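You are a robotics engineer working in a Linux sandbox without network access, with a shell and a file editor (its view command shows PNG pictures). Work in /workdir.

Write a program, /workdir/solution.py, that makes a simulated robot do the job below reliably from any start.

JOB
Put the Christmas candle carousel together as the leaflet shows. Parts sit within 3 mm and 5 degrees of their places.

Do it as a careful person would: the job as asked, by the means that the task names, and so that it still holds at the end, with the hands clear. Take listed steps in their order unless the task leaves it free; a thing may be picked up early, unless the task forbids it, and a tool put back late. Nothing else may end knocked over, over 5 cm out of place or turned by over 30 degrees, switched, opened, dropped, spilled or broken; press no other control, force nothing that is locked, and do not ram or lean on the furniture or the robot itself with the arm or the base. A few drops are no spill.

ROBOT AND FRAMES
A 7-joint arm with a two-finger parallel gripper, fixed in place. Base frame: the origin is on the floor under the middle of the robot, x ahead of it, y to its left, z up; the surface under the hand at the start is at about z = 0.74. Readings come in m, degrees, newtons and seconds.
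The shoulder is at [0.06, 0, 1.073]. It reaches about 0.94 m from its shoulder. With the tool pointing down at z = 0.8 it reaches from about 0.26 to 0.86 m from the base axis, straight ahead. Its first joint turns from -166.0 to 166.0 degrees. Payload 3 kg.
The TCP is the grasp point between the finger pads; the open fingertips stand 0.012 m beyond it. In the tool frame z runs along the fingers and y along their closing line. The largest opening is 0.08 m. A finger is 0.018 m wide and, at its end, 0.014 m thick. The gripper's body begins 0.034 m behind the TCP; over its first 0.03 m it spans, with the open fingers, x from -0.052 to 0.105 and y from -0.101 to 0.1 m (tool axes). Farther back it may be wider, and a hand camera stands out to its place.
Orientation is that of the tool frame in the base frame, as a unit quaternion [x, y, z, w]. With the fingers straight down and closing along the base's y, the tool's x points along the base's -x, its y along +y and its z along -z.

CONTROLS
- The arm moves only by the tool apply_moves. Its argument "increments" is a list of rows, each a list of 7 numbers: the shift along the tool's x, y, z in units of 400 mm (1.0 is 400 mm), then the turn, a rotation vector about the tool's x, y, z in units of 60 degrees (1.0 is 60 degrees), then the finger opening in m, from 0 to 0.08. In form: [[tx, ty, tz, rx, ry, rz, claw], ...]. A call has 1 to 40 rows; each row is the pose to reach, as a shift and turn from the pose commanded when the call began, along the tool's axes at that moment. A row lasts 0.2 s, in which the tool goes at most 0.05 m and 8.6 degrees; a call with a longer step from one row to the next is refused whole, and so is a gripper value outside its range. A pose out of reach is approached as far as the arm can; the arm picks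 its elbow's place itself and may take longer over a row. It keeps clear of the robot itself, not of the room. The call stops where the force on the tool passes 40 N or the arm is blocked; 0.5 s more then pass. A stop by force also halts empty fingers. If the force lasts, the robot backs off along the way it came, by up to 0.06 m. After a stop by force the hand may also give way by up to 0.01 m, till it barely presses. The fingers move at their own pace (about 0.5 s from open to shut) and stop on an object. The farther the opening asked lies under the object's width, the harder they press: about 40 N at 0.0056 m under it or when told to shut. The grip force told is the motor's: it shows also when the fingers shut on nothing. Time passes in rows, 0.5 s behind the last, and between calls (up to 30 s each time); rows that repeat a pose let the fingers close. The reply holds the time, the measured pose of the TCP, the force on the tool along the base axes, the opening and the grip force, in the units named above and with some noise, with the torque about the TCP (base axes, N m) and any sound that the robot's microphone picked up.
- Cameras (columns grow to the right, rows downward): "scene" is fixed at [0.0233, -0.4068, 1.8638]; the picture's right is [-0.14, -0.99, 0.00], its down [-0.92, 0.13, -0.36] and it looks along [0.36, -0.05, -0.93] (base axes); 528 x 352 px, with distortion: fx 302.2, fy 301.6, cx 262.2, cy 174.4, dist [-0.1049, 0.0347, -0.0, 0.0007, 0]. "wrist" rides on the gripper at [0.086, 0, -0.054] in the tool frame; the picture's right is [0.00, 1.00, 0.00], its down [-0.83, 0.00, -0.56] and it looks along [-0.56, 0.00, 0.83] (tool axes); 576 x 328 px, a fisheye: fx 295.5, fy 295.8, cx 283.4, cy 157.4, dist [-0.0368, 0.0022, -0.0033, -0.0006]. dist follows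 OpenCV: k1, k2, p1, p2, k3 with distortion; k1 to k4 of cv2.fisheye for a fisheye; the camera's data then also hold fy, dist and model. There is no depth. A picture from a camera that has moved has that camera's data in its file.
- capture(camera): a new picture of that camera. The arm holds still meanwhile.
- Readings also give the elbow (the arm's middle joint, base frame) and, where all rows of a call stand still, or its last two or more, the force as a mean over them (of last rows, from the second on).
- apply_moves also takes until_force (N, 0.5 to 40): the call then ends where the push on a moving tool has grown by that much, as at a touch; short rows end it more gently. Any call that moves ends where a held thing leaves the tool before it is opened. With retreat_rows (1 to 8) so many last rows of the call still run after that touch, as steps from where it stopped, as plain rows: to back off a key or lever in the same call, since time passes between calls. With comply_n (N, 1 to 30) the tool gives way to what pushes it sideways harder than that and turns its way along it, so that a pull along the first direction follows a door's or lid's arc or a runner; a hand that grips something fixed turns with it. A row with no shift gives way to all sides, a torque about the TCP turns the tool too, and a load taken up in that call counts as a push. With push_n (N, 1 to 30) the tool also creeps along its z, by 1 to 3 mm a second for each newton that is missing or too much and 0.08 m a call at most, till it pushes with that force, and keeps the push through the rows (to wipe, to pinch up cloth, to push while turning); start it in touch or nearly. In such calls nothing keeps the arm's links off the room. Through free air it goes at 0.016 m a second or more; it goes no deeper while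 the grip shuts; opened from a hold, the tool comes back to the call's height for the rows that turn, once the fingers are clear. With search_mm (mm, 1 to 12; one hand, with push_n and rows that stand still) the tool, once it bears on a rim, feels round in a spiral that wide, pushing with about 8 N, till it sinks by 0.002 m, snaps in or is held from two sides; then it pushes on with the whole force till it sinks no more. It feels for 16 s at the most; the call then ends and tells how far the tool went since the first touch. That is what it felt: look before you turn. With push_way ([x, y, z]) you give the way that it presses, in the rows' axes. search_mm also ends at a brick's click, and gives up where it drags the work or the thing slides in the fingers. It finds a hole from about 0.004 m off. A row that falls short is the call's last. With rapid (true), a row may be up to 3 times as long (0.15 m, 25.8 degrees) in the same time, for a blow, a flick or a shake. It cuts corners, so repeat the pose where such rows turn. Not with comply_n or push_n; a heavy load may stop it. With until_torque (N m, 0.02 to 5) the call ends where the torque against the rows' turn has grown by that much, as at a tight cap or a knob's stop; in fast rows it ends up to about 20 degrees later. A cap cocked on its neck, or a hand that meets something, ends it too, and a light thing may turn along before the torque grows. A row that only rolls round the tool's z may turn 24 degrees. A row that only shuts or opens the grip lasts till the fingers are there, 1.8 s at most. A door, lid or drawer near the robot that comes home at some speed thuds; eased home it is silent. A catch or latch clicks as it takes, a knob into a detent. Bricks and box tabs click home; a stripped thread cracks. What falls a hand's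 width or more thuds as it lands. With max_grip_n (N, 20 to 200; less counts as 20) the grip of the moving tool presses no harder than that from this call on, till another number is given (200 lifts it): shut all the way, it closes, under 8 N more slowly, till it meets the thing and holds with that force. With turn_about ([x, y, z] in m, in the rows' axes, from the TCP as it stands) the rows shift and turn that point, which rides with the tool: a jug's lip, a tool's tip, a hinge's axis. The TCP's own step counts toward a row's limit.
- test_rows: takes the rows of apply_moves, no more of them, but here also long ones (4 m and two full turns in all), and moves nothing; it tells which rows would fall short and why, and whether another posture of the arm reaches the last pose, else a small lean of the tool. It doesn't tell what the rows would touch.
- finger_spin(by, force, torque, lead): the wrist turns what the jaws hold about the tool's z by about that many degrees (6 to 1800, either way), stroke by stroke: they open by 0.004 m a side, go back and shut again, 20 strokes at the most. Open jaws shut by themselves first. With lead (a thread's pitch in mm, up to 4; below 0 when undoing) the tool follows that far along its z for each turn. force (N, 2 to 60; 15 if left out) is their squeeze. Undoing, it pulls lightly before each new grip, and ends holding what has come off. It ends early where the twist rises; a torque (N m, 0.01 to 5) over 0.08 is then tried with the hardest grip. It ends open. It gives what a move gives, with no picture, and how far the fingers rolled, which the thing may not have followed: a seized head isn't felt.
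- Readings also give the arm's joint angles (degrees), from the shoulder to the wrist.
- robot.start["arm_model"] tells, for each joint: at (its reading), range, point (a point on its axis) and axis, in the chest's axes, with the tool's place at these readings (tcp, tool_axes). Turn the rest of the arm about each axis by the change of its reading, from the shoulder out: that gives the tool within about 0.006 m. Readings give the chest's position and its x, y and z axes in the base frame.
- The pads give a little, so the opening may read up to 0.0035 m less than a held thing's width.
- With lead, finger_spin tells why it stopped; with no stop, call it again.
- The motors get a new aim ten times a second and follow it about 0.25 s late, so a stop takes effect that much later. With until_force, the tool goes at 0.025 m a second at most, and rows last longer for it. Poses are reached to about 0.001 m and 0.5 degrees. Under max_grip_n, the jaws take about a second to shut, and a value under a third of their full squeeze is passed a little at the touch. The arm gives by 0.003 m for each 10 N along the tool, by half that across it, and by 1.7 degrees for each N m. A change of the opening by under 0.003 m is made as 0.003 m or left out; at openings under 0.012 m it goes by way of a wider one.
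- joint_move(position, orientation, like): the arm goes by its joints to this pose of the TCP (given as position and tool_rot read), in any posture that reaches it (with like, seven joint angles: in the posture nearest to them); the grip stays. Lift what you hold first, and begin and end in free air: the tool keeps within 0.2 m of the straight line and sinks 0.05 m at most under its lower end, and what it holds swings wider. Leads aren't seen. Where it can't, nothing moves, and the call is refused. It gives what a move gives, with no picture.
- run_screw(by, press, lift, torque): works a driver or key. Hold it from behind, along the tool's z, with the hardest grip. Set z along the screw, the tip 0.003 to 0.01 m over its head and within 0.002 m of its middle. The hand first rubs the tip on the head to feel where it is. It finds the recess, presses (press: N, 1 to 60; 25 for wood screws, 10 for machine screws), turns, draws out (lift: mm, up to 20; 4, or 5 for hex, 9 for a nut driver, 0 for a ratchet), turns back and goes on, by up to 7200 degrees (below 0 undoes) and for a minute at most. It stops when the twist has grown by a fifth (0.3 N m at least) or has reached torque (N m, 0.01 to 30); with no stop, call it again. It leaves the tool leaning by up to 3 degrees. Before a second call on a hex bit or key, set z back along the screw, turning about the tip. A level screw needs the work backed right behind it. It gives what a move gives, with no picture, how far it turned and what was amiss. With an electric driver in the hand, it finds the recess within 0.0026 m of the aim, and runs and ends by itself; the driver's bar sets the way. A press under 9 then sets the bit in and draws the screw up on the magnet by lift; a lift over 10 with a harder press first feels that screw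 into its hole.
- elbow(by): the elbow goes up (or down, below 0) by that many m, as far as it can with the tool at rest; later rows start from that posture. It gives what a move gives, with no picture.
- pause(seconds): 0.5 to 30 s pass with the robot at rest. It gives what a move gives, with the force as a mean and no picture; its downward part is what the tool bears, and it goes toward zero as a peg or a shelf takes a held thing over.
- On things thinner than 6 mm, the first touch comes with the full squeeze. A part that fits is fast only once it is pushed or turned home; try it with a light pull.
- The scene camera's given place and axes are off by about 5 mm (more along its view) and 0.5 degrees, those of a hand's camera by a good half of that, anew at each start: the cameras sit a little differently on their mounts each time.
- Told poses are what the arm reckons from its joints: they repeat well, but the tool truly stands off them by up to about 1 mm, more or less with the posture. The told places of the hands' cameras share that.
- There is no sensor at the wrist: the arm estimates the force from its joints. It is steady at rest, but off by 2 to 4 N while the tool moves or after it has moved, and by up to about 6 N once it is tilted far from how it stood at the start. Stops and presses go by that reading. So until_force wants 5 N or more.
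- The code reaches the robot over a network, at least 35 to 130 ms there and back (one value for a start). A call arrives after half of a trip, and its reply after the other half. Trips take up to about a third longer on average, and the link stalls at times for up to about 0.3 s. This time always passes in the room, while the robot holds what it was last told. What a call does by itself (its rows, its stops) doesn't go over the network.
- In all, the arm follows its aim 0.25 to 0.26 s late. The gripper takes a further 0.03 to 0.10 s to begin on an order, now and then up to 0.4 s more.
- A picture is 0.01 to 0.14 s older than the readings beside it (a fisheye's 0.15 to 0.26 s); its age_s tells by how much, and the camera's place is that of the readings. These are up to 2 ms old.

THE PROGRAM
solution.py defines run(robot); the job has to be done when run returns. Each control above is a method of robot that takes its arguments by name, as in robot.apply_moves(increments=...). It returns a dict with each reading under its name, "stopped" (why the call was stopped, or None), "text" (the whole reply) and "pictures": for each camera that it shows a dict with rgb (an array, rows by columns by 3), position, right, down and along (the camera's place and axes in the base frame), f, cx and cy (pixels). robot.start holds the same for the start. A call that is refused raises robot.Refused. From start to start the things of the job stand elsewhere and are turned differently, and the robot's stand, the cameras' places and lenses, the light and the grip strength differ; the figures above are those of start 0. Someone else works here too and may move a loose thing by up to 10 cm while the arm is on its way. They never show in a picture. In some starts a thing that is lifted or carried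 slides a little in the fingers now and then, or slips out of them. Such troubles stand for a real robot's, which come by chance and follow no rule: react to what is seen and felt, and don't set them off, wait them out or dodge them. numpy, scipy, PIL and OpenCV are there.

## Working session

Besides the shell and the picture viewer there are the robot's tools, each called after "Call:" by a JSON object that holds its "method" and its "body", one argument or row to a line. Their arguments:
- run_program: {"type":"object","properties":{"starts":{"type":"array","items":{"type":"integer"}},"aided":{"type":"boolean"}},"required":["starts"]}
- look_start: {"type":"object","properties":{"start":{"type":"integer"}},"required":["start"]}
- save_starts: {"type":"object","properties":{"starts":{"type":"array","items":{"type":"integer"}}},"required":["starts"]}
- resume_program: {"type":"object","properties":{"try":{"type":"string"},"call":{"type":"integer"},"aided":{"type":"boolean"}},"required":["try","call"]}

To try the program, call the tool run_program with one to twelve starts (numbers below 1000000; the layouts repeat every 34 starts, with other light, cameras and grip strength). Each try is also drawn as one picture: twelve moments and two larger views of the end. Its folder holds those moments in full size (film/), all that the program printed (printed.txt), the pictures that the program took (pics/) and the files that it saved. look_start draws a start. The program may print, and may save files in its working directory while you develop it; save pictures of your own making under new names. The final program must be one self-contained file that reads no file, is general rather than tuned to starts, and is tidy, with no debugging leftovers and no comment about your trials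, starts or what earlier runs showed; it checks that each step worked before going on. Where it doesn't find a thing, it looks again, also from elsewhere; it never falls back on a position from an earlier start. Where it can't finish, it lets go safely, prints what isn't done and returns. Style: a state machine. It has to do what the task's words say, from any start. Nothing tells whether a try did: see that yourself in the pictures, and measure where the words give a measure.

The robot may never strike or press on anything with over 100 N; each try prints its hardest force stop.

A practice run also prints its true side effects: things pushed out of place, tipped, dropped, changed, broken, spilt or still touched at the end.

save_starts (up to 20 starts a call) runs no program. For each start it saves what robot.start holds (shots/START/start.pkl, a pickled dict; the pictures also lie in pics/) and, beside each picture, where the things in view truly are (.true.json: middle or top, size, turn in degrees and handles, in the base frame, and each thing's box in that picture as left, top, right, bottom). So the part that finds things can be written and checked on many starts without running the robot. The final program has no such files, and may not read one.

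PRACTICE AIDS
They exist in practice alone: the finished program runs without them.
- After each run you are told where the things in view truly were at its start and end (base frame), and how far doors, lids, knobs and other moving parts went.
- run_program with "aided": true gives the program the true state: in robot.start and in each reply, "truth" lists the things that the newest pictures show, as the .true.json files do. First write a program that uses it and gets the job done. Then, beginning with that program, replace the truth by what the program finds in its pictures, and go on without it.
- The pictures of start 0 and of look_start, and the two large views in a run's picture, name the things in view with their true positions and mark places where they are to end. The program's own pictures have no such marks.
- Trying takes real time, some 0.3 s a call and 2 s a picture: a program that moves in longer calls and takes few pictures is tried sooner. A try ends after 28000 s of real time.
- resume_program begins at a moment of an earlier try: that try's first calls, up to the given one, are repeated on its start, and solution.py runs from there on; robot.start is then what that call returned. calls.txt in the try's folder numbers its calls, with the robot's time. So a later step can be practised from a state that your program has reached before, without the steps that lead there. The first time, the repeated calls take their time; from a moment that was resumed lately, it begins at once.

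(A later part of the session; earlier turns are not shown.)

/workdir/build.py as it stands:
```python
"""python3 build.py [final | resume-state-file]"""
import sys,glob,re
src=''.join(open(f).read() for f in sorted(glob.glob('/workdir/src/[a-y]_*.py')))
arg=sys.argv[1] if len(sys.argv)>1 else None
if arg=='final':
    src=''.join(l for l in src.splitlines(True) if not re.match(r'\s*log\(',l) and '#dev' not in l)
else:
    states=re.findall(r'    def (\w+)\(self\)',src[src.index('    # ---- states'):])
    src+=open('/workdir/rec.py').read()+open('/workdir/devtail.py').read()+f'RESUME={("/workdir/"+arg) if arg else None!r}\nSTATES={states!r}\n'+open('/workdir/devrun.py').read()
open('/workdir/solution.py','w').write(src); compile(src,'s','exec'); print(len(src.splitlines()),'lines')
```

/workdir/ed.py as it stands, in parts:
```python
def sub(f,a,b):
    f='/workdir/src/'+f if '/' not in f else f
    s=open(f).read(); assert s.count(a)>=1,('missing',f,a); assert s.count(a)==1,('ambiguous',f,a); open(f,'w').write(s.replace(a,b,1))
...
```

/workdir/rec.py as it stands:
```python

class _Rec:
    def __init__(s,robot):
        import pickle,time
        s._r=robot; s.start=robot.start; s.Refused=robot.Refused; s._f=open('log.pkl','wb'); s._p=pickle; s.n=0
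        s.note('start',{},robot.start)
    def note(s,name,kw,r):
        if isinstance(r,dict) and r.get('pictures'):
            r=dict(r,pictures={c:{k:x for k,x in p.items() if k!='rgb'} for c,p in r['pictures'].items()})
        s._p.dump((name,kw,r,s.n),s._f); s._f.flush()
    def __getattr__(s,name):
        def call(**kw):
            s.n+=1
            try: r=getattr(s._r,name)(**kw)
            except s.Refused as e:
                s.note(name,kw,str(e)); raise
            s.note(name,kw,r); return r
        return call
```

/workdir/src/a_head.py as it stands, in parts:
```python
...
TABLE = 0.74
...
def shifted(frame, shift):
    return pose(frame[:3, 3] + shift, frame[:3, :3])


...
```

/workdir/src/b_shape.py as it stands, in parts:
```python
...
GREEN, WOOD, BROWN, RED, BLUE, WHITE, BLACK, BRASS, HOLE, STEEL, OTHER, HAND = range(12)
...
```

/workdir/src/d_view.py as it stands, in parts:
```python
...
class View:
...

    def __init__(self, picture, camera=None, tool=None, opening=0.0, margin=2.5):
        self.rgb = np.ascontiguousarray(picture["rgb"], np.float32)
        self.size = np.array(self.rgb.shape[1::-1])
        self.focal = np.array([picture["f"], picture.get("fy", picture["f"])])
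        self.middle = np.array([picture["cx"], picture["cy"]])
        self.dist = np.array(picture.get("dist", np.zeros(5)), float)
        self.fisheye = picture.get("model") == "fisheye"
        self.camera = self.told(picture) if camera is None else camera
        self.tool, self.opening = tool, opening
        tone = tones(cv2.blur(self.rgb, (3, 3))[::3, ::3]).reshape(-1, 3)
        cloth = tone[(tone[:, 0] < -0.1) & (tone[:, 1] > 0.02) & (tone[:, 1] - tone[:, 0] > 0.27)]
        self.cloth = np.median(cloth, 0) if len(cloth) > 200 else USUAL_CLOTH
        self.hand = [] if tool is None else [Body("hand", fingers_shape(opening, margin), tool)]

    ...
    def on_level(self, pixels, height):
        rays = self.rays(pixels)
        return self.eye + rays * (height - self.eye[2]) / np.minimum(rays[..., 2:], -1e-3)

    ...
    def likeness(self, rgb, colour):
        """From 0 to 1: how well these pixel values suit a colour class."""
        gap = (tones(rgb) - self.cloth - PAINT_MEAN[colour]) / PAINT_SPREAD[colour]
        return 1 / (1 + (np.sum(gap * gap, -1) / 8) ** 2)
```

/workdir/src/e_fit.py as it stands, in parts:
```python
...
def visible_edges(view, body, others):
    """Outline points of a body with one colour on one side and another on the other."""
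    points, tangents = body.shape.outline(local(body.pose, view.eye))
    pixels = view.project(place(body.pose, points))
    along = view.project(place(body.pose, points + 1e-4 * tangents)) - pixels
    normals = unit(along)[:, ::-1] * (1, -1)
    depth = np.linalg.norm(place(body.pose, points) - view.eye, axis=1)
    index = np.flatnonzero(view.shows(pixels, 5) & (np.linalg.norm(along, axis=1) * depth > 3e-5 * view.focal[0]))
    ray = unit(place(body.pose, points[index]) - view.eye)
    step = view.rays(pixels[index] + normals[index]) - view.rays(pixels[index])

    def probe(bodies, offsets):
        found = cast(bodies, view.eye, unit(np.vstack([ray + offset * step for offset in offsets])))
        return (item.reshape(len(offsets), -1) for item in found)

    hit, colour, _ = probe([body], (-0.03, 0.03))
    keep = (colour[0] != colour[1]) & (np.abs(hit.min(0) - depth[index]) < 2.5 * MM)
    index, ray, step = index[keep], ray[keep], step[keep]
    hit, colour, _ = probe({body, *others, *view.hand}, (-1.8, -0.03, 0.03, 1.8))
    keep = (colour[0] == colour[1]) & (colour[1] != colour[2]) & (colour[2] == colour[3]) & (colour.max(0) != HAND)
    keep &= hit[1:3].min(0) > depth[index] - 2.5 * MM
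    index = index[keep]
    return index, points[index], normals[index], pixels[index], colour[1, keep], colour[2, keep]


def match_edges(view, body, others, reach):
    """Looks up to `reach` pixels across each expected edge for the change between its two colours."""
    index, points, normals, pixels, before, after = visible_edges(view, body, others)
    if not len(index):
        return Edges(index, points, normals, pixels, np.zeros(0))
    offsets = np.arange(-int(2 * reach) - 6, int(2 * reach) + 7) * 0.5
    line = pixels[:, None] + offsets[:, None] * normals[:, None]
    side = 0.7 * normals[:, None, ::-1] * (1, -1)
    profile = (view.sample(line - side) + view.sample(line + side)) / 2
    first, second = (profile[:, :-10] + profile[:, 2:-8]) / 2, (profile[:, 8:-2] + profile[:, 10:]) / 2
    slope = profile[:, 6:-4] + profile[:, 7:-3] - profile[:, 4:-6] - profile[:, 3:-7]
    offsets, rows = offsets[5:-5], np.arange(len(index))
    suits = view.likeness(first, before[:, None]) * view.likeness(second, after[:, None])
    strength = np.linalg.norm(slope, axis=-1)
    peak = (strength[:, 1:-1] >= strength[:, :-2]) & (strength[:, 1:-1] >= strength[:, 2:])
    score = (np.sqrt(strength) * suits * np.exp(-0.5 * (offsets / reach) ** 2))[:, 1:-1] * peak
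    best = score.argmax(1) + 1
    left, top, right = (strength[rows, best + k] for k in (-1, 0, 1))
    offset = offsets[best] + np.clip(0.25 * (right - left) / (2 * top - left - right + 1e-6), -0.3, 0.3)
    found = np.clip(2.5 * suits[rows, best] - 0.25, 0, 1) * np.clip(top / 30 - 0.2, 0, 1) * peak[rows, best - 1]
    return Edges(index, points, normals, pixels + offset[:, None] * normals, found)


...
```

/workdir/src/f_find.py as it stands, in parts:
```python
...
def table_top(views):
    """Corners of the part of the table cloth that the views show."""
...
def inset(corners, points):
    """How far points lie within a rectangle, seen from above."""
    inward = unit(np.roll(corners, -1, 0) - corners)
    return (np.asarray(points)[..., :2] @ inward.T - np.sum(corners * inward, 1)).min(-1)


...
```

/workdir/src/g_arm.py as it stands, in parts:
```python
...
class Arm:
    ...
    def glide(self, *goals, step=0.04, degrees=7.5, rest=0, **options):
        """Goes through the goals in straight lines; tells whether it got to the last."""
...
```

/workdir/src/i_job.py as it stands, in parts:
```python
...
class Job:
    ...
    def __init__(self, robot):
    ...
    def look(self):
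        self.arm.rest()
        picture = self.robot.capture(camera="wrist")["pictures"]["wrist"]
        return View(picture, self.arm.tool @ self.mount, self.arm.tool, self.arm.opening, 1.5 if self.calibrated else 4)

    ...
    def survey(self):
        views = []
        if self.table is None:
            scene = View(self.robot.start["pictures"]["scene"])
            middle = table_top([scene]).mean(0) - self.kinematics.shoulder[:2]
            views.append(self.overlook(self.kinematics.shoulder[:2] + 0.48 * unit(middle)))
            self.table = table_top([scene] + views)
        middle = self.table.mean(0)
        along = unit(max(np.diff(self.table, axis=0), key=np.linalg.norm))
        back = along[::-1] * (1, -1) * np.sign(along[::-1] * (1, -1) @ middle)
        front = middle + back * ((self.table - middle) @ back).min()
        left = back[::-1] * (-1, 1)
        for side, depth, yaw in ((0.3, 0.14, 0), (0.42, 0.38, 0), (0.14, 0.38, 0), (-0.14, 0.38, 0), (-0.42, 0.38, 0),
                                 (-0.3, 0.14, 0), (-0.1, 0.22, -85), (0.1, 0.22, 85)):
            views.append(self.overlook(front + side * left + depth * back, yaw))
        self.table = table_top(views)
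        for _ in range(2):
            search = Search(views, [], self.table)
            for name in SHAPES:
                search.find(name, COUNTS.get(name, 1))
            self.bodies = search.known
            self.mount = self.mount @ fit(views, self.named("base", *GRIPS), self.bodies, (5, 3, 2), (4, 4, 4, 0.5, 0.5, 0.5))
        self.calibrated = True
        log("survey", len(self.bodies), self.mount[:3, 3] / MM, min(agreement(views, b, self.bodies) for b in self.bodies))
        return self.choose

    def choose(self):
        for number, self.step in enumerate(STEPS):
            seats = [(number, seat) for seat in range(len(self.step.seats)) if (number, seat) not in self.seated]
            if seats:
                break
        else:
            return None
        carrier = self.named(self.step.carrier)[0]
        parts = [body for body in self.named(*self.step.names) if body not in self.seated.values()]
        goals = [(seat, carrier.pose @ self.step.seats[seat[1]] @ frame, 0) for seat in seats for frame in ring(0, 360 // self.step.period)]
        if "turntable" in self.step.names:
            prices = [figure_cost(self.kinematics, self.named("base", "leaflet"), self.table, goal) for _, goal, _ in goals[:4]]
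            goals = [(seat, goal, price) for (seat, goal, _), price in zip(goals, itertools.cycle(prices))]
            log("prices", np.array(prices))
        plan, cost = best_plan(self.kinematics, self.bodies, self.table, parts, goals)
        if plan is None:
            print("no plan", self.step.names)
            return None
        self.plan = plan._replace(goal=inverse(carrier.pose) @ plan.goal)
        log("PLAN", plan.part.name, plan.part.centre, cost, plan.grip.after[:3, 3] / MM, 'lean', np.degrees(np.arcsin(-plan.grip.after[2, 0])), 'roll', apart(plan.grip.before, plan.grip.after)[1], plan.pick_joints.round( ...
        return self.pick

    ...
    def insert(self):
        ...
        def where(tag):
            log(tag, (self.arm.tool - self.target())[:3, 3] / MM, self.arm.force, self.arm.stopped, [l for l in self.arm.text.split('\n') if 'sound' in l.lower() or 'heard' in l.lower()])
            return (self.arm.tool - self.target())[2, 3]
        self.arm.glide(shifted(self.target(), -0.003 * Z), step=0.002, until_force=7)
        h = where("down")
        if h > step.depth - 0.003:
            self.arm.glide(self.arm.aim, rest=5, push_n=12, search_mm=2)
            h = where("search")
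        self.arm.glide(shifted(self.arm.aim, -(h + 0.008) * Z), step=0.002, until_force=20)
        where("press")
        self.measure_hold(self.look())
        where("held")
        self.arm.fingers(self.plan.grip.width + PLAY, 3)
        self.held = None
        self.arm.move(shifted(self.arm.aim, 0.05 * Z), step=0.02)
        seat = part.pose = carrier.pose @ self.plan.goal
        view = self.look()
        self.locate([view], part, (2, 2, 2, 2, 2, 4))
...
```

View /workdir/tmp/a.png

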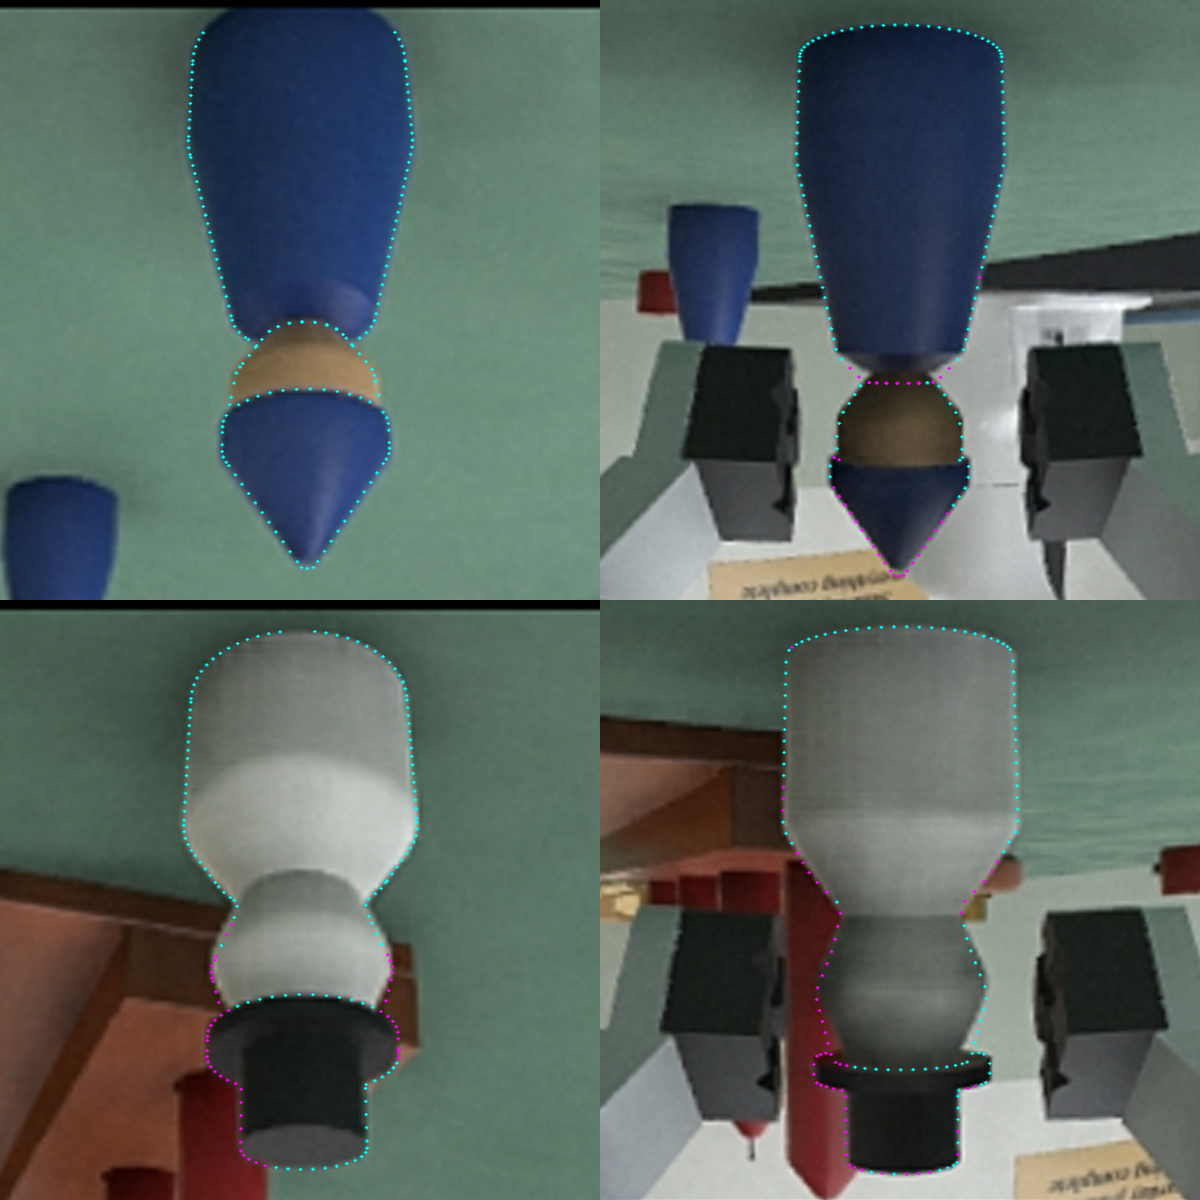

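```bash
cd /workdir && cat ed.py && cat > tmp/e1.py <<'E'
import sys; sys.path.insert(0,'/workdir')
from ed import *
sub('d_view.py','def __init__(self, picture, camera=None, tool=None, opening=0.0, margin=2.5):','def __init__(self, picture, camera=None, tool=None, opening=0.0, margin=2.5, table=None):')
sub('d_view.py','self.tool, self.opening = tool, opening','self.tool, self.opening, self.table = tool, opening, table')
sub('e_fit.py','''    keep = (colour[0] == colour[1]) & (colour[1] != colour[2])''','''    colour[(colour == GREEN) & (inset(view.table, view.on_level(pixels[index], TABLE)) < 0.01)] = OTHER
    keep = (colour[0] == colour[1]) & (colour[1] != colour[2])''')
sub('e_fit.py','''    suits = view.likeness(first, before[:, None]) * view.likeness(second, after[:, None])
''','''    suits = 1.0
    for rgb, own, across in ((first, before[:, None], after[:, None]), (second, after[:, None], before[:, None])):
        suits = suits * np.where(own == OTHER, 1 - 0.8 * view.likeness(rgb, across), view.likeness(rgb, own))
''')
sub('i_job.py','1.5 if self.calibrated else 4)','1.5 if self.calibrated else 4, self.table)')
sub('i_job.py','''        self.table = table_top(views)
''','''        self.table = table_top(views)
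        for view in views:
            view.table = self.table
''')
sub('i_job.py','''            if seats:
''','''            if number in (1, 2, 3, 4): continue #dev
            if seats:
''')
sub('i_job.py','''        self.arm.glide(shifted(self.arm.aim, -(h + 0.008) * Z), step=0.002, until_force=20)
        where("press")''','''        if h > 0.0015:
            self.arm.glide(shifted(self.arm.aim, -(h + 0.005) * Z), step=0.002, until_force=15)
            where("press")''')
E
python3 tmp/e1.py && python3 build.py
```

```text
def sub(f,a,b):
    f='/workdir/src/'+f if '/' not in f else f
    s=open(f).read(); assert s.count(a)>=1,('missing',f,a); assert s.count(a)==1,('ambiguous',f,a); open(f,'w').write(s.replace(a,b,1))
def cut(f,a,b,new):
    """replace from marker a up to (not including) marker b"""
    f='/workdir/src/'+f if '/' not in f else f
    s=open(f).read(); assert s.count(a)==1,(s.count(a),a); i=s.index(a); j=len(s) if b is None else s.index(b,i+1); open(f,'w').write(s[:i]+new+s[j:])
1346 lines
```

Call:
{"method": "run_program", "body": {
  "starts": [1,3,5,8,25,4]
}}

```text
start 1: the program ran to its end; ended at 349 s after 246 calls; force stops 0; side effects: sp vane3 on the floor; sp vane5 is still touched; picture: runs/013_start1/film.png
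truly, at the start (base frame, m): carousel base middle [0.351, 0.281, 0.777], turned -46.0 degrees; carousel turntable middle [0.725, 0.03, 0.814], turned -8.0 degrees; snowman figure middle [0.763, 0.206, 0.766], turned -141.0 degrees; carol singer figure middle [0.536, 0.111, 0.769], turned 160.0 degrees; carol singer figure middle [0.483, 0.131, 0.769], turned 127.0 degrees; carousel post middle [0.605, 0.291, 0.805], turned -50.0 degrees; small candle middle [0.562, 0.254, 0.782], turned -50.0 degrees; carousel post middle [0.637, 0.252, 0.805], turned -50.0 degrees; small candle middle [0.594, 0.216, 0.782], turned -50.0 degrees; carousel post middle [0.669, 0.214, 0.805], turned -50.0 degrees; small candle middle [0.626, 0.178, 0.782], turned -50.0 degrees; carousel post middle [0.702, 0.176, 0.805], turned -50.0 degrees; small candle middle [0.659, 0.14, 0.782], turned -50.0 degrees; carousel cross middle [0.062, 0.609, 0.745], turned -149.0 degrees; fan hub middle [0.242, 0.5, 0.751], turned -40.0 degrees; fan vane middle [0.097, 0.47, 0.747], turned -159.0 degrees
truly, at the end (base frame, m): carousel base middle [0.351, 0.281, 0.777], turned -46.0 degrees; carousel turntable middle [0.351, 0.28, 0.836], turned 15.0 degrees; snowman figure middle [0.763, 0.206, 0.766], turned -141.0 degrees; carol singer figure middle [0.536, 0.111, 0.769], turned 160.0 degrees; carol singer figure middle [0.483, 0.131, 0.769], turned 127.0 degrees; carousel post middle [0.605, 0.291, 0.805], turned -50.0 degrees; small candle middle [0.562, 0.254, 0.782], turned -50.0 degrees; carousel post middle [0.637, 0.252, 0.805], turned -50.0 degrees; small candle middle [0.594, 0.216, 0.782], turned -50.0 degrees; carousel post middle [0.669, 0.214, 0.805], turned -50.0 degrees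; small candle middle [0.626, 0.178, 0.782], turned -50.0 degrees; carousel post middle [0.702, 0.176, 0.805], turned -50.0 degrees; small candle middle [0.659, 0.14, 0.782], turned -50.0 degrees; carousel cross middle [0.062, 0.609, 0.745], turned -149.0 degrees; fan hub middle [0.351, 0.281, 0.909], turned -44.0 degrees; fan vane middle [0.398, 0.236, 0.92], turned -44.0 degrees
insert: the hub is not where it was
seated 7 real 408 cpu 37

start 3: the program ran to its end; ended at 321 s after 200 calls; force stops 0; side effects: none; picture: runs/013_start3/film.png
truly, at the start (base frame, m): carousel base middle [0.413, 0.346, 0.777], turned -37.0 degrees; carousel turntable middle [0.312, 0.186, 0.814], turned 53.0 degrees; snowman figure middle [0.517, 0.004, 0.766], turned -9.0 degrees; carol singer figure middle [0.539, 0.113, 0.769], turned 92.0 degrees; carol singer figure middle [0.707, 0.031, 0.769], turned -134.0 degrees; carousel post middle [0.588, 0.287, 0.805], turned -44.0 degrees; small candle middle [0.55, 0.247, 0.782], turned -44.0 degrees; carousel post middle [0.625, 0.252, 0.805], turned -44.0 degrees; small candle middle [0.586, 0.212, 0.782], turned -44.0 degrees; carousel post middle [0.661, 0.218, 0.805], turned -44.0 degrees; small candle middle [0.622, 0.177, 0.782], turned -44.0 degrees; carousel post middle [0.697, 0.183, 0.805], turned -44.0 degrees; small candle middle [0.658, 0.143, 0.782], turned -44.0 degrees; carousel cross middle [0.111, 0.495, 0.745], turned -44.0 degrees; fan hub middle [0.236, 0.419, 0.751], turned -13.0 degrees; fan vane middle [-0.029, 0.584, 0.747], turned 61.0 degrees
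truly, at the end (base frame, m): carousel base middle [0.413, 0.346, 0.777], turned -37.0 degrees; carousel turntable middle [0.413, 0.346, 0.836], turned 121.0 degrees; snowman figure middle [0.517, 0.004, 0.766], turned -9.0 degrees; carol singer figure middle [0.539, 0.113, 0.769], turned 92.0 degrees; carol singer figure middle [0.707, 0.031, 0.769], turned -134.0 degrees; carousel post middle [0.588, 0.287, 0.805], turned -44.0 degrees; small candle middle [0.55, 0.247, 0.782], turned -44.0 degrees; carousel post middle [0.625, 0.252, 0.805], turned -44.0 degrees; small candle middle [0.586, 0.212, 0.782], turned -44.0 degrees; carousel post middle [0.661, 0.218, 0.805], turned -44.0 degrees; small candle middle [0.622, 0.177, 0.782], turned -44.0 degrees; carousel post middle [0.697, 0.183, 0.805], turned -44.0 degrees; small candle middle [0.658, 0.143, 0.782], turned -44.0 degrees; carousel cross middle [0.111, 0.495, 0.745], turned -44.0 degrees; fan hub middle [0.413, 0.347, 0.909], turned -58.0 degrees; fan vane middle [0.379, 0.403, 0.916], turned 122.0 degrees
no plan ('vane',)
seated 6 real 405 cpu 36

start 5: the program ran to its end; ended at 380 s after 255 calls; force stops 0; side effects: sp vane0 is still touched; picture: runs/013_start5/film.png
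truly, at the start (base frame, m): carousel base middle [0.446, 0.31, 0.777], turned -43.0 degrees; carousel turntable middle [0.529, 0.027, 0.814], turned 70.0 degrees; snowman figure middle [0.601, -0.066, 0.766], turned 117.0 degrees; carol singer figure middle [0.821, 0.09, 0.769], turned -168.0 degrees; carol singer figure middle [0.668, 0.018, 0.769], turned 162.0 degrees; carousel post middle [0.664, 0.261, 0.805], turned -41.0 degrees; small candle middle [0.627, 0.219, 0.782], turned -41.0 degrees; carousel post middle [0.701, 0.228, 0.805], turned -41.0 degrees; small candle middle [0.664, 0.186, 0.782], turned -41.0 degrees; carousel post middle [0.739, 0.196, 0.805], turned -41.0 degrees; small candle middle [0.702, 0.153, 0.782], turned -41.0 degrees; carousel post middle [0.777, 0.163, 0.805], turned -41.0 degrees; small candle middle [0.74, 0.12, 0.782], turned -41.0 degrees; carousel cross middle [0.161, 0.471, 0.745], turned 141.0 degrees; fan hub middle [0.538, 0.442, 0.751], turned -83.0 degrees; fan vane middle [0.1, 0.6, 0.749], turned 70.0 degrees
truly, at the end (base frame, m): carousel base middle [0.446, 0.31, 0.777], turned -43.0 degrees; snowman figure middle [0.601, -0.066, 0.766], turned 117.0 degrees; carol singer figure middle [0.821, 0.09, 0.769], turned -168.0 degrees; carol singer figure middle [0.668, 0.018, 0.769], turned 162.0 degrees; carousel post middle [0.664, 0.261, 0.805], turned -41.0 degrees; small candle middle [0.627, 0.219, 0.782], turned -41.0 degrees; carousel post middle [0.701, 0.228, 0.805], turned -41.0 degrees; small candle middle [0.664, 0.186, 0.782], turned -41.0 degrees; carousel post middle [0.739, 0.196, 0.805], turned -41.0 degrees; small candle middle [0.702, 0.153, 0.782], turned -41.0 degrees; carousel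 post middle [0.777, 0.163, 0.805], turned -41.0 degrees; small candle middle [0.74, 0.12, 0.782], turned -41.0 degrees; carousel cross middle [0.161, 0.471, 0.745], turned 141.0 degrees; fan hub middle [0.445, 0.311, 0.909], turned -95.0 degrees; fan vane middle [0.441, 0.243, 0.986], turned -95.0 degrees; fan vane middle [0.5, 0.274, 0.92], turned -35.0 degrees
pick: the arm finds no clear way
insert: the hub is not where it was
seated 7 real 449 cpu 36

start 8: the program ran to its end; ended at 399 s after 274 calls; force stops 1, the hardest at 40 N; side effects: none; picture: runs/013_start8/film.png
truly, at the start (base frame, m): carousel base middle [0.49, -0.019, 0.777], turned -97.0 degrees; carousel turntable middle [0.407, -0.24, 0.814], turned 89.0 degrees; snowman figure middle [0.571, -0.401, 0.766], turned 154.0 degrees; carol singer figure middle [0.398, -0.346, 0.769], turned 43.0 degrees; carol singer figure middle [0.425, -0.48, 0.769], turned 11.0 degrees; carousel post middle [0.638, -0.188, 0.805], turned -97.0 degrees; small candle middle [0.583, -0.181, 0.782], turned -97.0 degrees; carousel post middle [0.632, -0.238, 0.805], turned -97.0 degrees; small candle middle [0.576, -0.231, 0.782], turned -97.0 degrees; carousel post middle [0.626, -0.288, 0.805], turned -97.0 degrees; small candle middle [0.57, -0.281, 0.782], turned -97.0 degrees; carousel post middle [0.619, -0.337, 0.805], turned -97.0 degrees; small candle middle [0.564, -0.33, 0.782], turned -97.0 degrees; carousel cross middle [0.357, 0.355, 0.745], turned -92.0 degrees; fan hub middle [0.321, -0.1, 0.751], turned 47.0 degrees; fan vane middle [0.603, 0.485, 0.747], turned -162.0 degrees
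truly, at the end (base frame, m): carousel base middle [0.49, -0.019, 0.777], turned -97.0 degrees; carousel turntable middle [0.49, -0.018, 0.836], turned 84.0 degrees; snowman figure middle [0.571, -0.401, 0.766], turned 154.0 degrees; carol singer figure middle [0.398, -0.346, 0.769], turned 43.0 degrees; carol singer figure middle [0.425, -0.48, 0.769], turned 11.0 degrees; carousel post middle [0.638, -0.188, 0.805], turned -97.0 degrees; small candle middle [0.583, -0.181, 0.782], turned -97.0 degrees; carousel post middle [0.632, -0.238, 0.805], turned -97.0 degrees; small candle middle [0.576, -0.231, 0.782], turned -97.0 degrees; carousel post middle [0.626, -0.288, 0.805], turned -97.0 degrees; small candle middle [0.57, -0.281, 0.782], turned -97.0 degrees; carousel post middle [0.619, -0.337, 0.805], turned -97.0 degrees; small candle middle [0.564, -0.33, 0.782], turned -97.0 degrees; carousel cross middle [0.357, 0.355, 0.745], turned -92.0 degrees; fan hub middle [0.49, -0.018, 0.908], turned 85.0 degrees; fan vane middle [0.484, -0.083, 0.919], turned -95.0 degrees
pick: the hand met something
seated 8 real 454 cpu 36

start 25: the program ran to its end; ended at 285 s after 196 calls; force stops 0; side effects: none; picture: runs/013_start25/film.png
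truly, at the start (base frame, m): carousel base middle [0.713, 0.403, 0.777], turned 39.0 degrees; carousel turntable middle [0.635, 0.084, 0.814], turned -136.0 degrees; snowman figure middle [0.766, -0.046, 0.766], turned 138.0 degrees; carol singer figure middle [0.704, 0.023, 0.769], turned -91.0 degrees; carol singer figure middle [0.903, -0.017, 0.769], turned -78.0 degrees; carousel post middle [0.746, 0.194, 0.805], turned -42.0 degrees; small candle middle [0.709, 0.152, 0.782], turned -42.0 degrees; carousel post middle [0.784, 0.161, 0.805], turned -42.0 degrees; small candle middle [0.746, 0.119, 0.782], turned -42.0 degrees; carousel post middle [0.821, 0.127, 0.805], turned -42.0 degrees; small candle middle [0.783, 0.086, 0.782], turned -42.0 degrees; carousel post middle [0.858, 0.094, 0.805], turned -42.0 degrees; small candle middle [0.82, 0.052, 0.782], turned -42.0 degrees; carousel cross middle [0.303, 0.494, 0.745], turned 25.0 degrees; fan hub middle [0.557, 0.226, 0.751], turned 123.0 degrees; fan vane middle [0.404, 0.816, 0.747], turned -135.0 degrees
truly, at the end (base frame, m): carousel base middle [0.713, 0.403, 0.777], turned 39.0 degrees; carousel turntable middle [0.713, 0.403, 0.836], turned -110.0 degrees; snowman figure middle [0.766, -0.046, 0.766], turned 138.0 degrees; carol singer figure middle [0.704, 0.023, 0.769], turned -91.0 degrees; carol singer figure middle [0.903, -0.017, 0.769], turned -78.0 degrees; carousel post middle [0.746, 0.194, 0.805], turned -42.0 degrees; small candle middle [0.709, 0.152, 0.782], turned -42.0 degrees; carousel post middle [0.784, 0.161, 0.805], turned -42.0 degrees; small candle middle [0.746, 0.119, 0.782], turned -42.0 degrees; carousel post middle [0.821, 0.127, 0.805], turned -42.0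 degrees; small candle middle [0.783, 0.086, 0.782], turned -42.0 degrees; carousel post middle [0.858, 0.094, 0.805], turned -42.0 degrees; small candle middle [0.82, 0.052, 0.782], turned -42.0 degrees; carousel cross middle [0.303, 0.494, 0.745], turned 25.0 degrees; fan hub middle [0.713, 0.403, 0.909], turned 132.0 degrees; fan vane middle [0.404, 0.816, 0.747], turned -135.0 degrees
pick: the turntable is not where it was
pick: it found no way there; nothing moved
no plan ('vane',)
seated 5 real 331 cpu 37

start 4: the program ran to its end; ended at 256 s after 183 calls; force stops 0; side effects: sp vane0 is still touched; picture: runs/013_start4/film.png
truly, at the start (base frame, m): carousel base middle [0.53, 0.446, 0.777], turned -137.0 degrees; carousel turntable middle [0.555, 0.212, 0.814], turned -46.0 degrees; snowman figure middle [0.749, 0.098, 0.766], turned -143.0 degrees; carol singer figure middle [0.642, 0.141, 0.769], turned 40.0 degrees; carol singer figure middle [0.815, 0.19, 0.769], turned 25.0 degrees; carousel post middle [0.738, 0.423, 0.805], turned -56.0 degrees; small candle middle [0.692, 0.392, 0.782], turned -56.0 degrees; carousel post middle [0.766, 0.382, 0.805], turned -56.0 degrees; small candle middle [0.719, 0.351, 0.782], turned -56.0 degrees; carousel post middle [0.794, 0.34, 0.805], turned -56.0 degrees; small candle middle [0.747, 0.309, 0.782], turned -56.0 degrees; carousel post middle [0.821, 0.298, 0.805], turned -56.0 degrees; small candle middle [0.774, 0.267, 0.782], turned -56.0 degrees; carousel cross middle [0.195, 0.651, 0.745], turned -49.0 degrees; fan hub middle [0.335, 0.551, 0.751], turned -169.0 degrees; fan vane middle [0.222, 0.47, 0.747], turned -70.0 degrees
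truly, at the end (base frame, m): carousel base middle [0.53, 0.446, 0.777], turned -137.0 degrees; carousel turntable middle [0.53, 0.445, 0.836], turned -18.0 degrees; snowman figure middle [0.749, 0.098, 0.766], turned -143.0 degrees; carol singer figure middle [0.642, 0.141, 0.769], turned 40.0 degrees; carol singer figure middle [0.815, 0.19, 0.769], turned 25.0 degrees; carousel post middle [0.738, 0.423, 0.805], turned -56.0 degrees; small candle middle [0.692, 0.392, 0.782], turned -56.0 degrees; carousel post middle [0.766, 0.382, 0.805], turned -56.0 degrees; small candle middle [0.719, 0.351, 0.782], turned -56.0 degrees; carousel post middle [0.794, 0.34, 0.805], turned -56.0 degrees; small candle middle [0.747, 0.309, 0.782], turned -56.0 degrees; carousel post middle [0.821, 0.298, 0.805], turned -56.0 degrees; small candle middle [0.774, 0.267, 0.782], turned -56.0 degrees; carousel cross middle [0.195, 0.651, 0.745], turned -49.0 degrees; fan hub middle [0.531, 0.445, 0.909], turned 163.0 degrees; fan vane middle [0.482, 0.402, 0.948], turned -138.0 degrees
insert: the hub is not where it was
seated 5 real 311 cpu 37
```

```bash
cd /workdir && cat > nt.sh <<'E'
#!/bin/bash
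# nt.sh RUN START from to
awk -v a=${3:-0} -v b=${4:-99999} '$1>=a && $1<=b' runs/$(printf %03d $1)_start$2/notes.txt | sed -e 's/stopped in row \([0-9]*\): the force on the tool changed.*got/STOP\1/' -e 's/ \[\]$//' -e 's/ None//' | cut -c1-170
E
chmod +x nt.sh; ./nt.sh 13 1 68 | grep -v -E "lift|miss"
```

```text
68 locate hub [-0.37 0.46 -0.28] [0.22 -0.24 -0.14] 0.91
71 locate hub [-0.12 0.14 0.01] [-0.26 0.07 -0.09] 0.83
72 grasp 52.90 [0.04 0.62 0.39] [0.19 -0.11 0.11] [1.69 -0.34 2.28]
78 hold [-0.44 0.73 0.41] [0.13 0.44 0.25] 0.88 foot [-0.31 0.69 0.41]
78 locate turntable [-0.38 -0.44 0.26] [0.01 0.06 -0.20] 0.94
81 hold [-0.05 0.02 0.03] [0.02 -0.02 0.00] 0.88 foot [-0.05 0.01 0.03]
81 locate turntable [0.20 0.25 -0.04] [-0.18 0.12 0.11] 0.93
83 down [0.32 0.05 0.24] [1.70 0.10 3.10] STOP11
85 hold [0.05 -0.02 -0.05] [-0.10 0.30 0.04] 0.89 foot [0.14 0.01 -0.05]
85 held [0.30 -0.01 0.29] [1.66 0.08 2.36]
89 locate hub [0.28 0.19 0.37] [0.25 -0.05 0.02] 0.90
89 locate turntable [0.07 0.44 0.22] [-0.18 0.09 0.08] 0.93
89 seated [0.02 -0.40 0.14] [0.38 -0.24 -0.05]
89 PLAN vane [0.343 0.574 0.763] 0.05 [24.00 0.00 13.80] lean -0.00 roll 0.00 [64 39 0 107 0 38 19] [41 -5 0 148 0 37 27]
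95 locate vane [-1.59 -0.43 2.36] [-0.10 1.39 -0.55] 0.85
98 locate vane [0.06 0.17 -0.73] [0.45 -0.51 -0.09] 0.78
99 grasp 11.20 [0.168 0.063 1.121] [0.06 -0.71 0.19] [1.25 -1.95 1.60]
104 hold [3.07 0.57 -2.64] [1.30 -6.59 0.55] 0.81 foot [1.17 0.42 0.01]
104 locate hub [0.35 -0.08 -0.27] [-0.07 0.17 0.02] 0.91
107 hold [0.52 -0.34 -0.15] [-0.60 -0.98 0.53] 0.78 foot [0.25 0.06 0.27]
107 locate hub [0.05 -0.03 0.44] [-0.07 -0.10 -0.06] 0.90
109 down [0.38 0.51 1.86] [2.40 -1.40 4.00] STOP11
110 press [1.68 0.71 -0.34] [2.70 -3.30 11.10]
112 hold [-4.54 0.35 3.89] [-2.73 -2.25 -1.49] 0.60 foot [-5.16 0.46 4.85]
112 held [5.29 1.59 -5.31] [2.65 -3.25 10.78]
116 locate vane [0.12 0.50 -0.28] [-1.40 0.15 0.46] 0.64
116 locate hub [0.17 0.14 0.21] [-0.37 1.62 1.14] 0.79
116 seated [-0.30 -0.36 0.42] [-1.36 -1.16 -0.70]
116 PLAN vane [0.465 0.529 0.748] 0.83 [24.00 0.00 13.80] lean -0.00 roll 14.00 [50 62 2 65 9 77 90] [49 -10 0 153 1 39 -87]
122 locate vane [0.66 1.00 0.47] [-0.55 0.68 -0.70] 0.79
125 locate vane [0.32 -1.13 -1.52] [-0.57 -0.43 -0.02] 0.74
126 grasp 11.20 [-1.32 0.44 3.12] [0.29 -0.57 0.31] [0.72 -0.64 4.04]
132 hold [0.74 0.85 -3.63] [-1.26 3.36 -0.66] 0.87 foot [1.71 0.95 -4.98]
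132 locate hub [-0.95 -0.73 0.21] [0.20 0.96 -0.12] 0.90
135 hold [0.28 0.10 -0.02] [0.03 -0.17 -0.28] 0.80 foot [0.25 -0.03 0.06]
135 locate hub [-0.05 -0.03 0.21] [-0.21 1.20 0.13] 0.92
137 down [0.65 0.12 0.07] [0.50 -1.90 1.40] STOP11
139 hold [-1.166 0.085 1.124] [0.69 -0.24 -0.25] 0.72 foot [-1.21 -0.17 1.24]
139 held [-0.92 0.83 -0.65] [1.08 -2.18 1.50]
143 locate vane [0.92 0.49 -3.02] [-4.21 -3.61 -0.71] 0.90
143 locate hub [-0.45 0.50 -0.41] [-1.64 -0.89 -0.81] 0.88
143 seated [-1.29 0.12 2.53] [-0.12 3.75 -0.11]
143 PLAN vane [0.203 0.788 0.749] 1.36 [24.00 0.00 13.80] lean -0.00 roll 14.00 [90 68 -10 59 -22 53 -12] [46 -4 0 145 1 42 -29]
149 locate vane [-0.84 0.66 -0.48] [-0.43 0.44 -0.56] 0.92
152 locate vane [0.42 1.21 -1.82] [1.18 -0.10 0.22] 0.83
153 grasp 11.20 [-1.52 0.61 3.12] [0.42 -1.09 0.25] [1.10 -2.07 2.84]
159 hold [1.02 0.74 -3.25] [-1.52 3.67 -0.63] 0.86 foot [2.09 0.93 -4.71]
159 locate hub [0.18 0.52 -0.12] [-0.68 -0.34 -0.02] 0.89
162 hold [0.29 -0.18 -0.33] [-0.13 0.35 0.27] 0.83 foot [0.37 -0.03 -0.48]
162 locate hub [0.37 -0.11 0.47] [-0.50 -0.64 0.10] 0.85
164 down [0.479 0.301 1.011] [0.80 -1.30 2.70] STOP11
166 hold [0.25 0.57 -0.21] [1.15 0.34 -0.81] 0.64 foot [0.33 -0.02 -0.35]
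166 held [-0.24 0.23 1.23] [0.78 -1.31 2.33]
170 locate vane [-0.23 -0.13 -0.78] [-2.66 -0.60 0.17] 0.86
170 locate hub [-0.15 0.34 -0.23] [-0.60 -0.59 0.09] 0.90
170 seated [-0.51 -0.26 1.54] [-0.57 1.98 0.02]
170 PLAN vane [0.097 0.470 0.749] 2.64 [24.00 0.00 13.80] lean -0.00 roll 19.00 [74 30 7 149 1 -21 -124] [39 -9 -0 151 -3 42 87]
176 locate vane [-0.02 -0.22 0.26] [-0.27 -0.67 -0.36] 0.90
179 locate vane [-1.54 0.21 -2.25] [-0.24 1.14 -0.02] 0.76
180 grasp 11.20 [-1.55 0.34 3.74] [0.01 -0.99 0.43] [-1.49 -1.00 3.53]
187 hold [0.41 0.68 -3.29] [-1.79 4.42 -0.77] 0.80 foot [1.73 0.91 -5.06]
187 locate hub [1.20 -0.77 -0.04] [-0.37 -0.27 0.00] 0.91
190 hold [1.04 0.08 -1.04] [0.38 -1.10 0.25] 0.73 foot [0.79 0.10 -0.58]
190 locate hub [0.44 0.17 0.13] [-0.33 -0.26 0.06] 0.78
192 down [0.48 1.03 4.85] [1.60 -0.80 1.50] STOP10
193 press [0.78 0.73 -1.25] [1.60 -0.50 8.50]
195 hold [0.04 0.81 -0.33] [2.15 1.58 -1.70] 0.42 foot [0.38 -0.38 -1.00]
195 held [1.34 1.34 -1.27] [1.48 -0.40 8.03]
199 locate vane [-0.08 -0.53 -3.89] [2.22 4.56 -0.71] 0.79
199 locate hub [-0.01 0.11 -0.09] [0.74 1.46 0.09] 0.83
199 seated [0.05 -0.11 0.62] [-1.19 3.26 -0.53]
199 PLAN vane [0.422 0.710 0.748] 3.08 [24.00 0.00 13.80] lean 22.00 roll 19.00 [72 77 -9 40 -14 67 49] [42 -4 1 143 10 65 -157]
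205 locate vane [-0.68 0.77 0.59] [-1.26 -0.75 -0.82] 0.88
208 locate vane [0.39 -0.04 -0.53] [-0.16 -0.26 0.13] 0.86
209 grasp 12.40 [0.13 0.26 2.20] [0.27 -0.19 -0.29] [1.03 -0.52 4.51]
216 hold [-0.29 -0.05 -2.51] [5.58 6.00 3.54] 0.87 foot [0.16 1.22 -5.36]
216 locate hub [-0.450 -1.156 0.744] [0.19 0.69 -0.01] 0.87
219 hold [-0.23 -0.19 0.15] [-0.09 0.29 0.46] 0.63 foot [-0.23 0.03 0.00]
219 locate hub [-0.21 0.13 -0.34] [0.69 0.42 -0.73] 0.81
221 down [0.09 0.10 14.21] [0.00 -0.80 1.40] STOP5
222 search [-11.41 -5.30 5.11] [2.08 -0.43 9.42] stopped in row 6: it sank and bears again, or is held from two sides; the commanded pose is now the measured one
223 press [-10.71 -4.90 4.91] [1.90 -1.10 4.40] STOP5
225 hold [-3.47 -0.84 -0.97] [-3.74 1.42 0.69] 0.62 foot [-3.48 -0.48 -1.74]
225 held [-13.61 -5.40 7.73] [1.64 -1.12 4.53]
229 locate vane [-0.01 0.02 0.00] [-0.00 -0.00 0.06] 0.00
229 locate hub [0.36 -0.31 0.38] [-0.35 0.37 1.34] 0.84
229 seated [0.31 -0.82 -0.50] [-0.34 0.40 -1.28]
229 PLAN vane [0.593 0.439 0.749] 4.50 [24.00 0.00 13.80] lean -0.00 roll 25.00 [36 58 3 73 10 61 -83] [40 -15 0 156 -0 44 -35]
235 locate vane [0.46 0.61 0.13] [-0.64 0.14 -0.12] 0.93
238 locate vane [-0.36 0.14 -0.55] [0.47 0.23 -0.16] 0.88
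239 grasp 11.20 [-0.06 0.28 2.93] [-0.11 -0.57 0.17] [0.64 -1.06 2.90]
246 hold [0.35 0.90 -3.05] [1.06 -2.41 0.10] 0.84 foot [-0.32 0.56 -4.08]
246 locate hub [-1.02 -0.14 0.18] [-0.01 -0.01 -1.21] 0.36
246 PRINT insert: the hub is not where it was
246 PRINT seated 7 real 408 cpu 37
```

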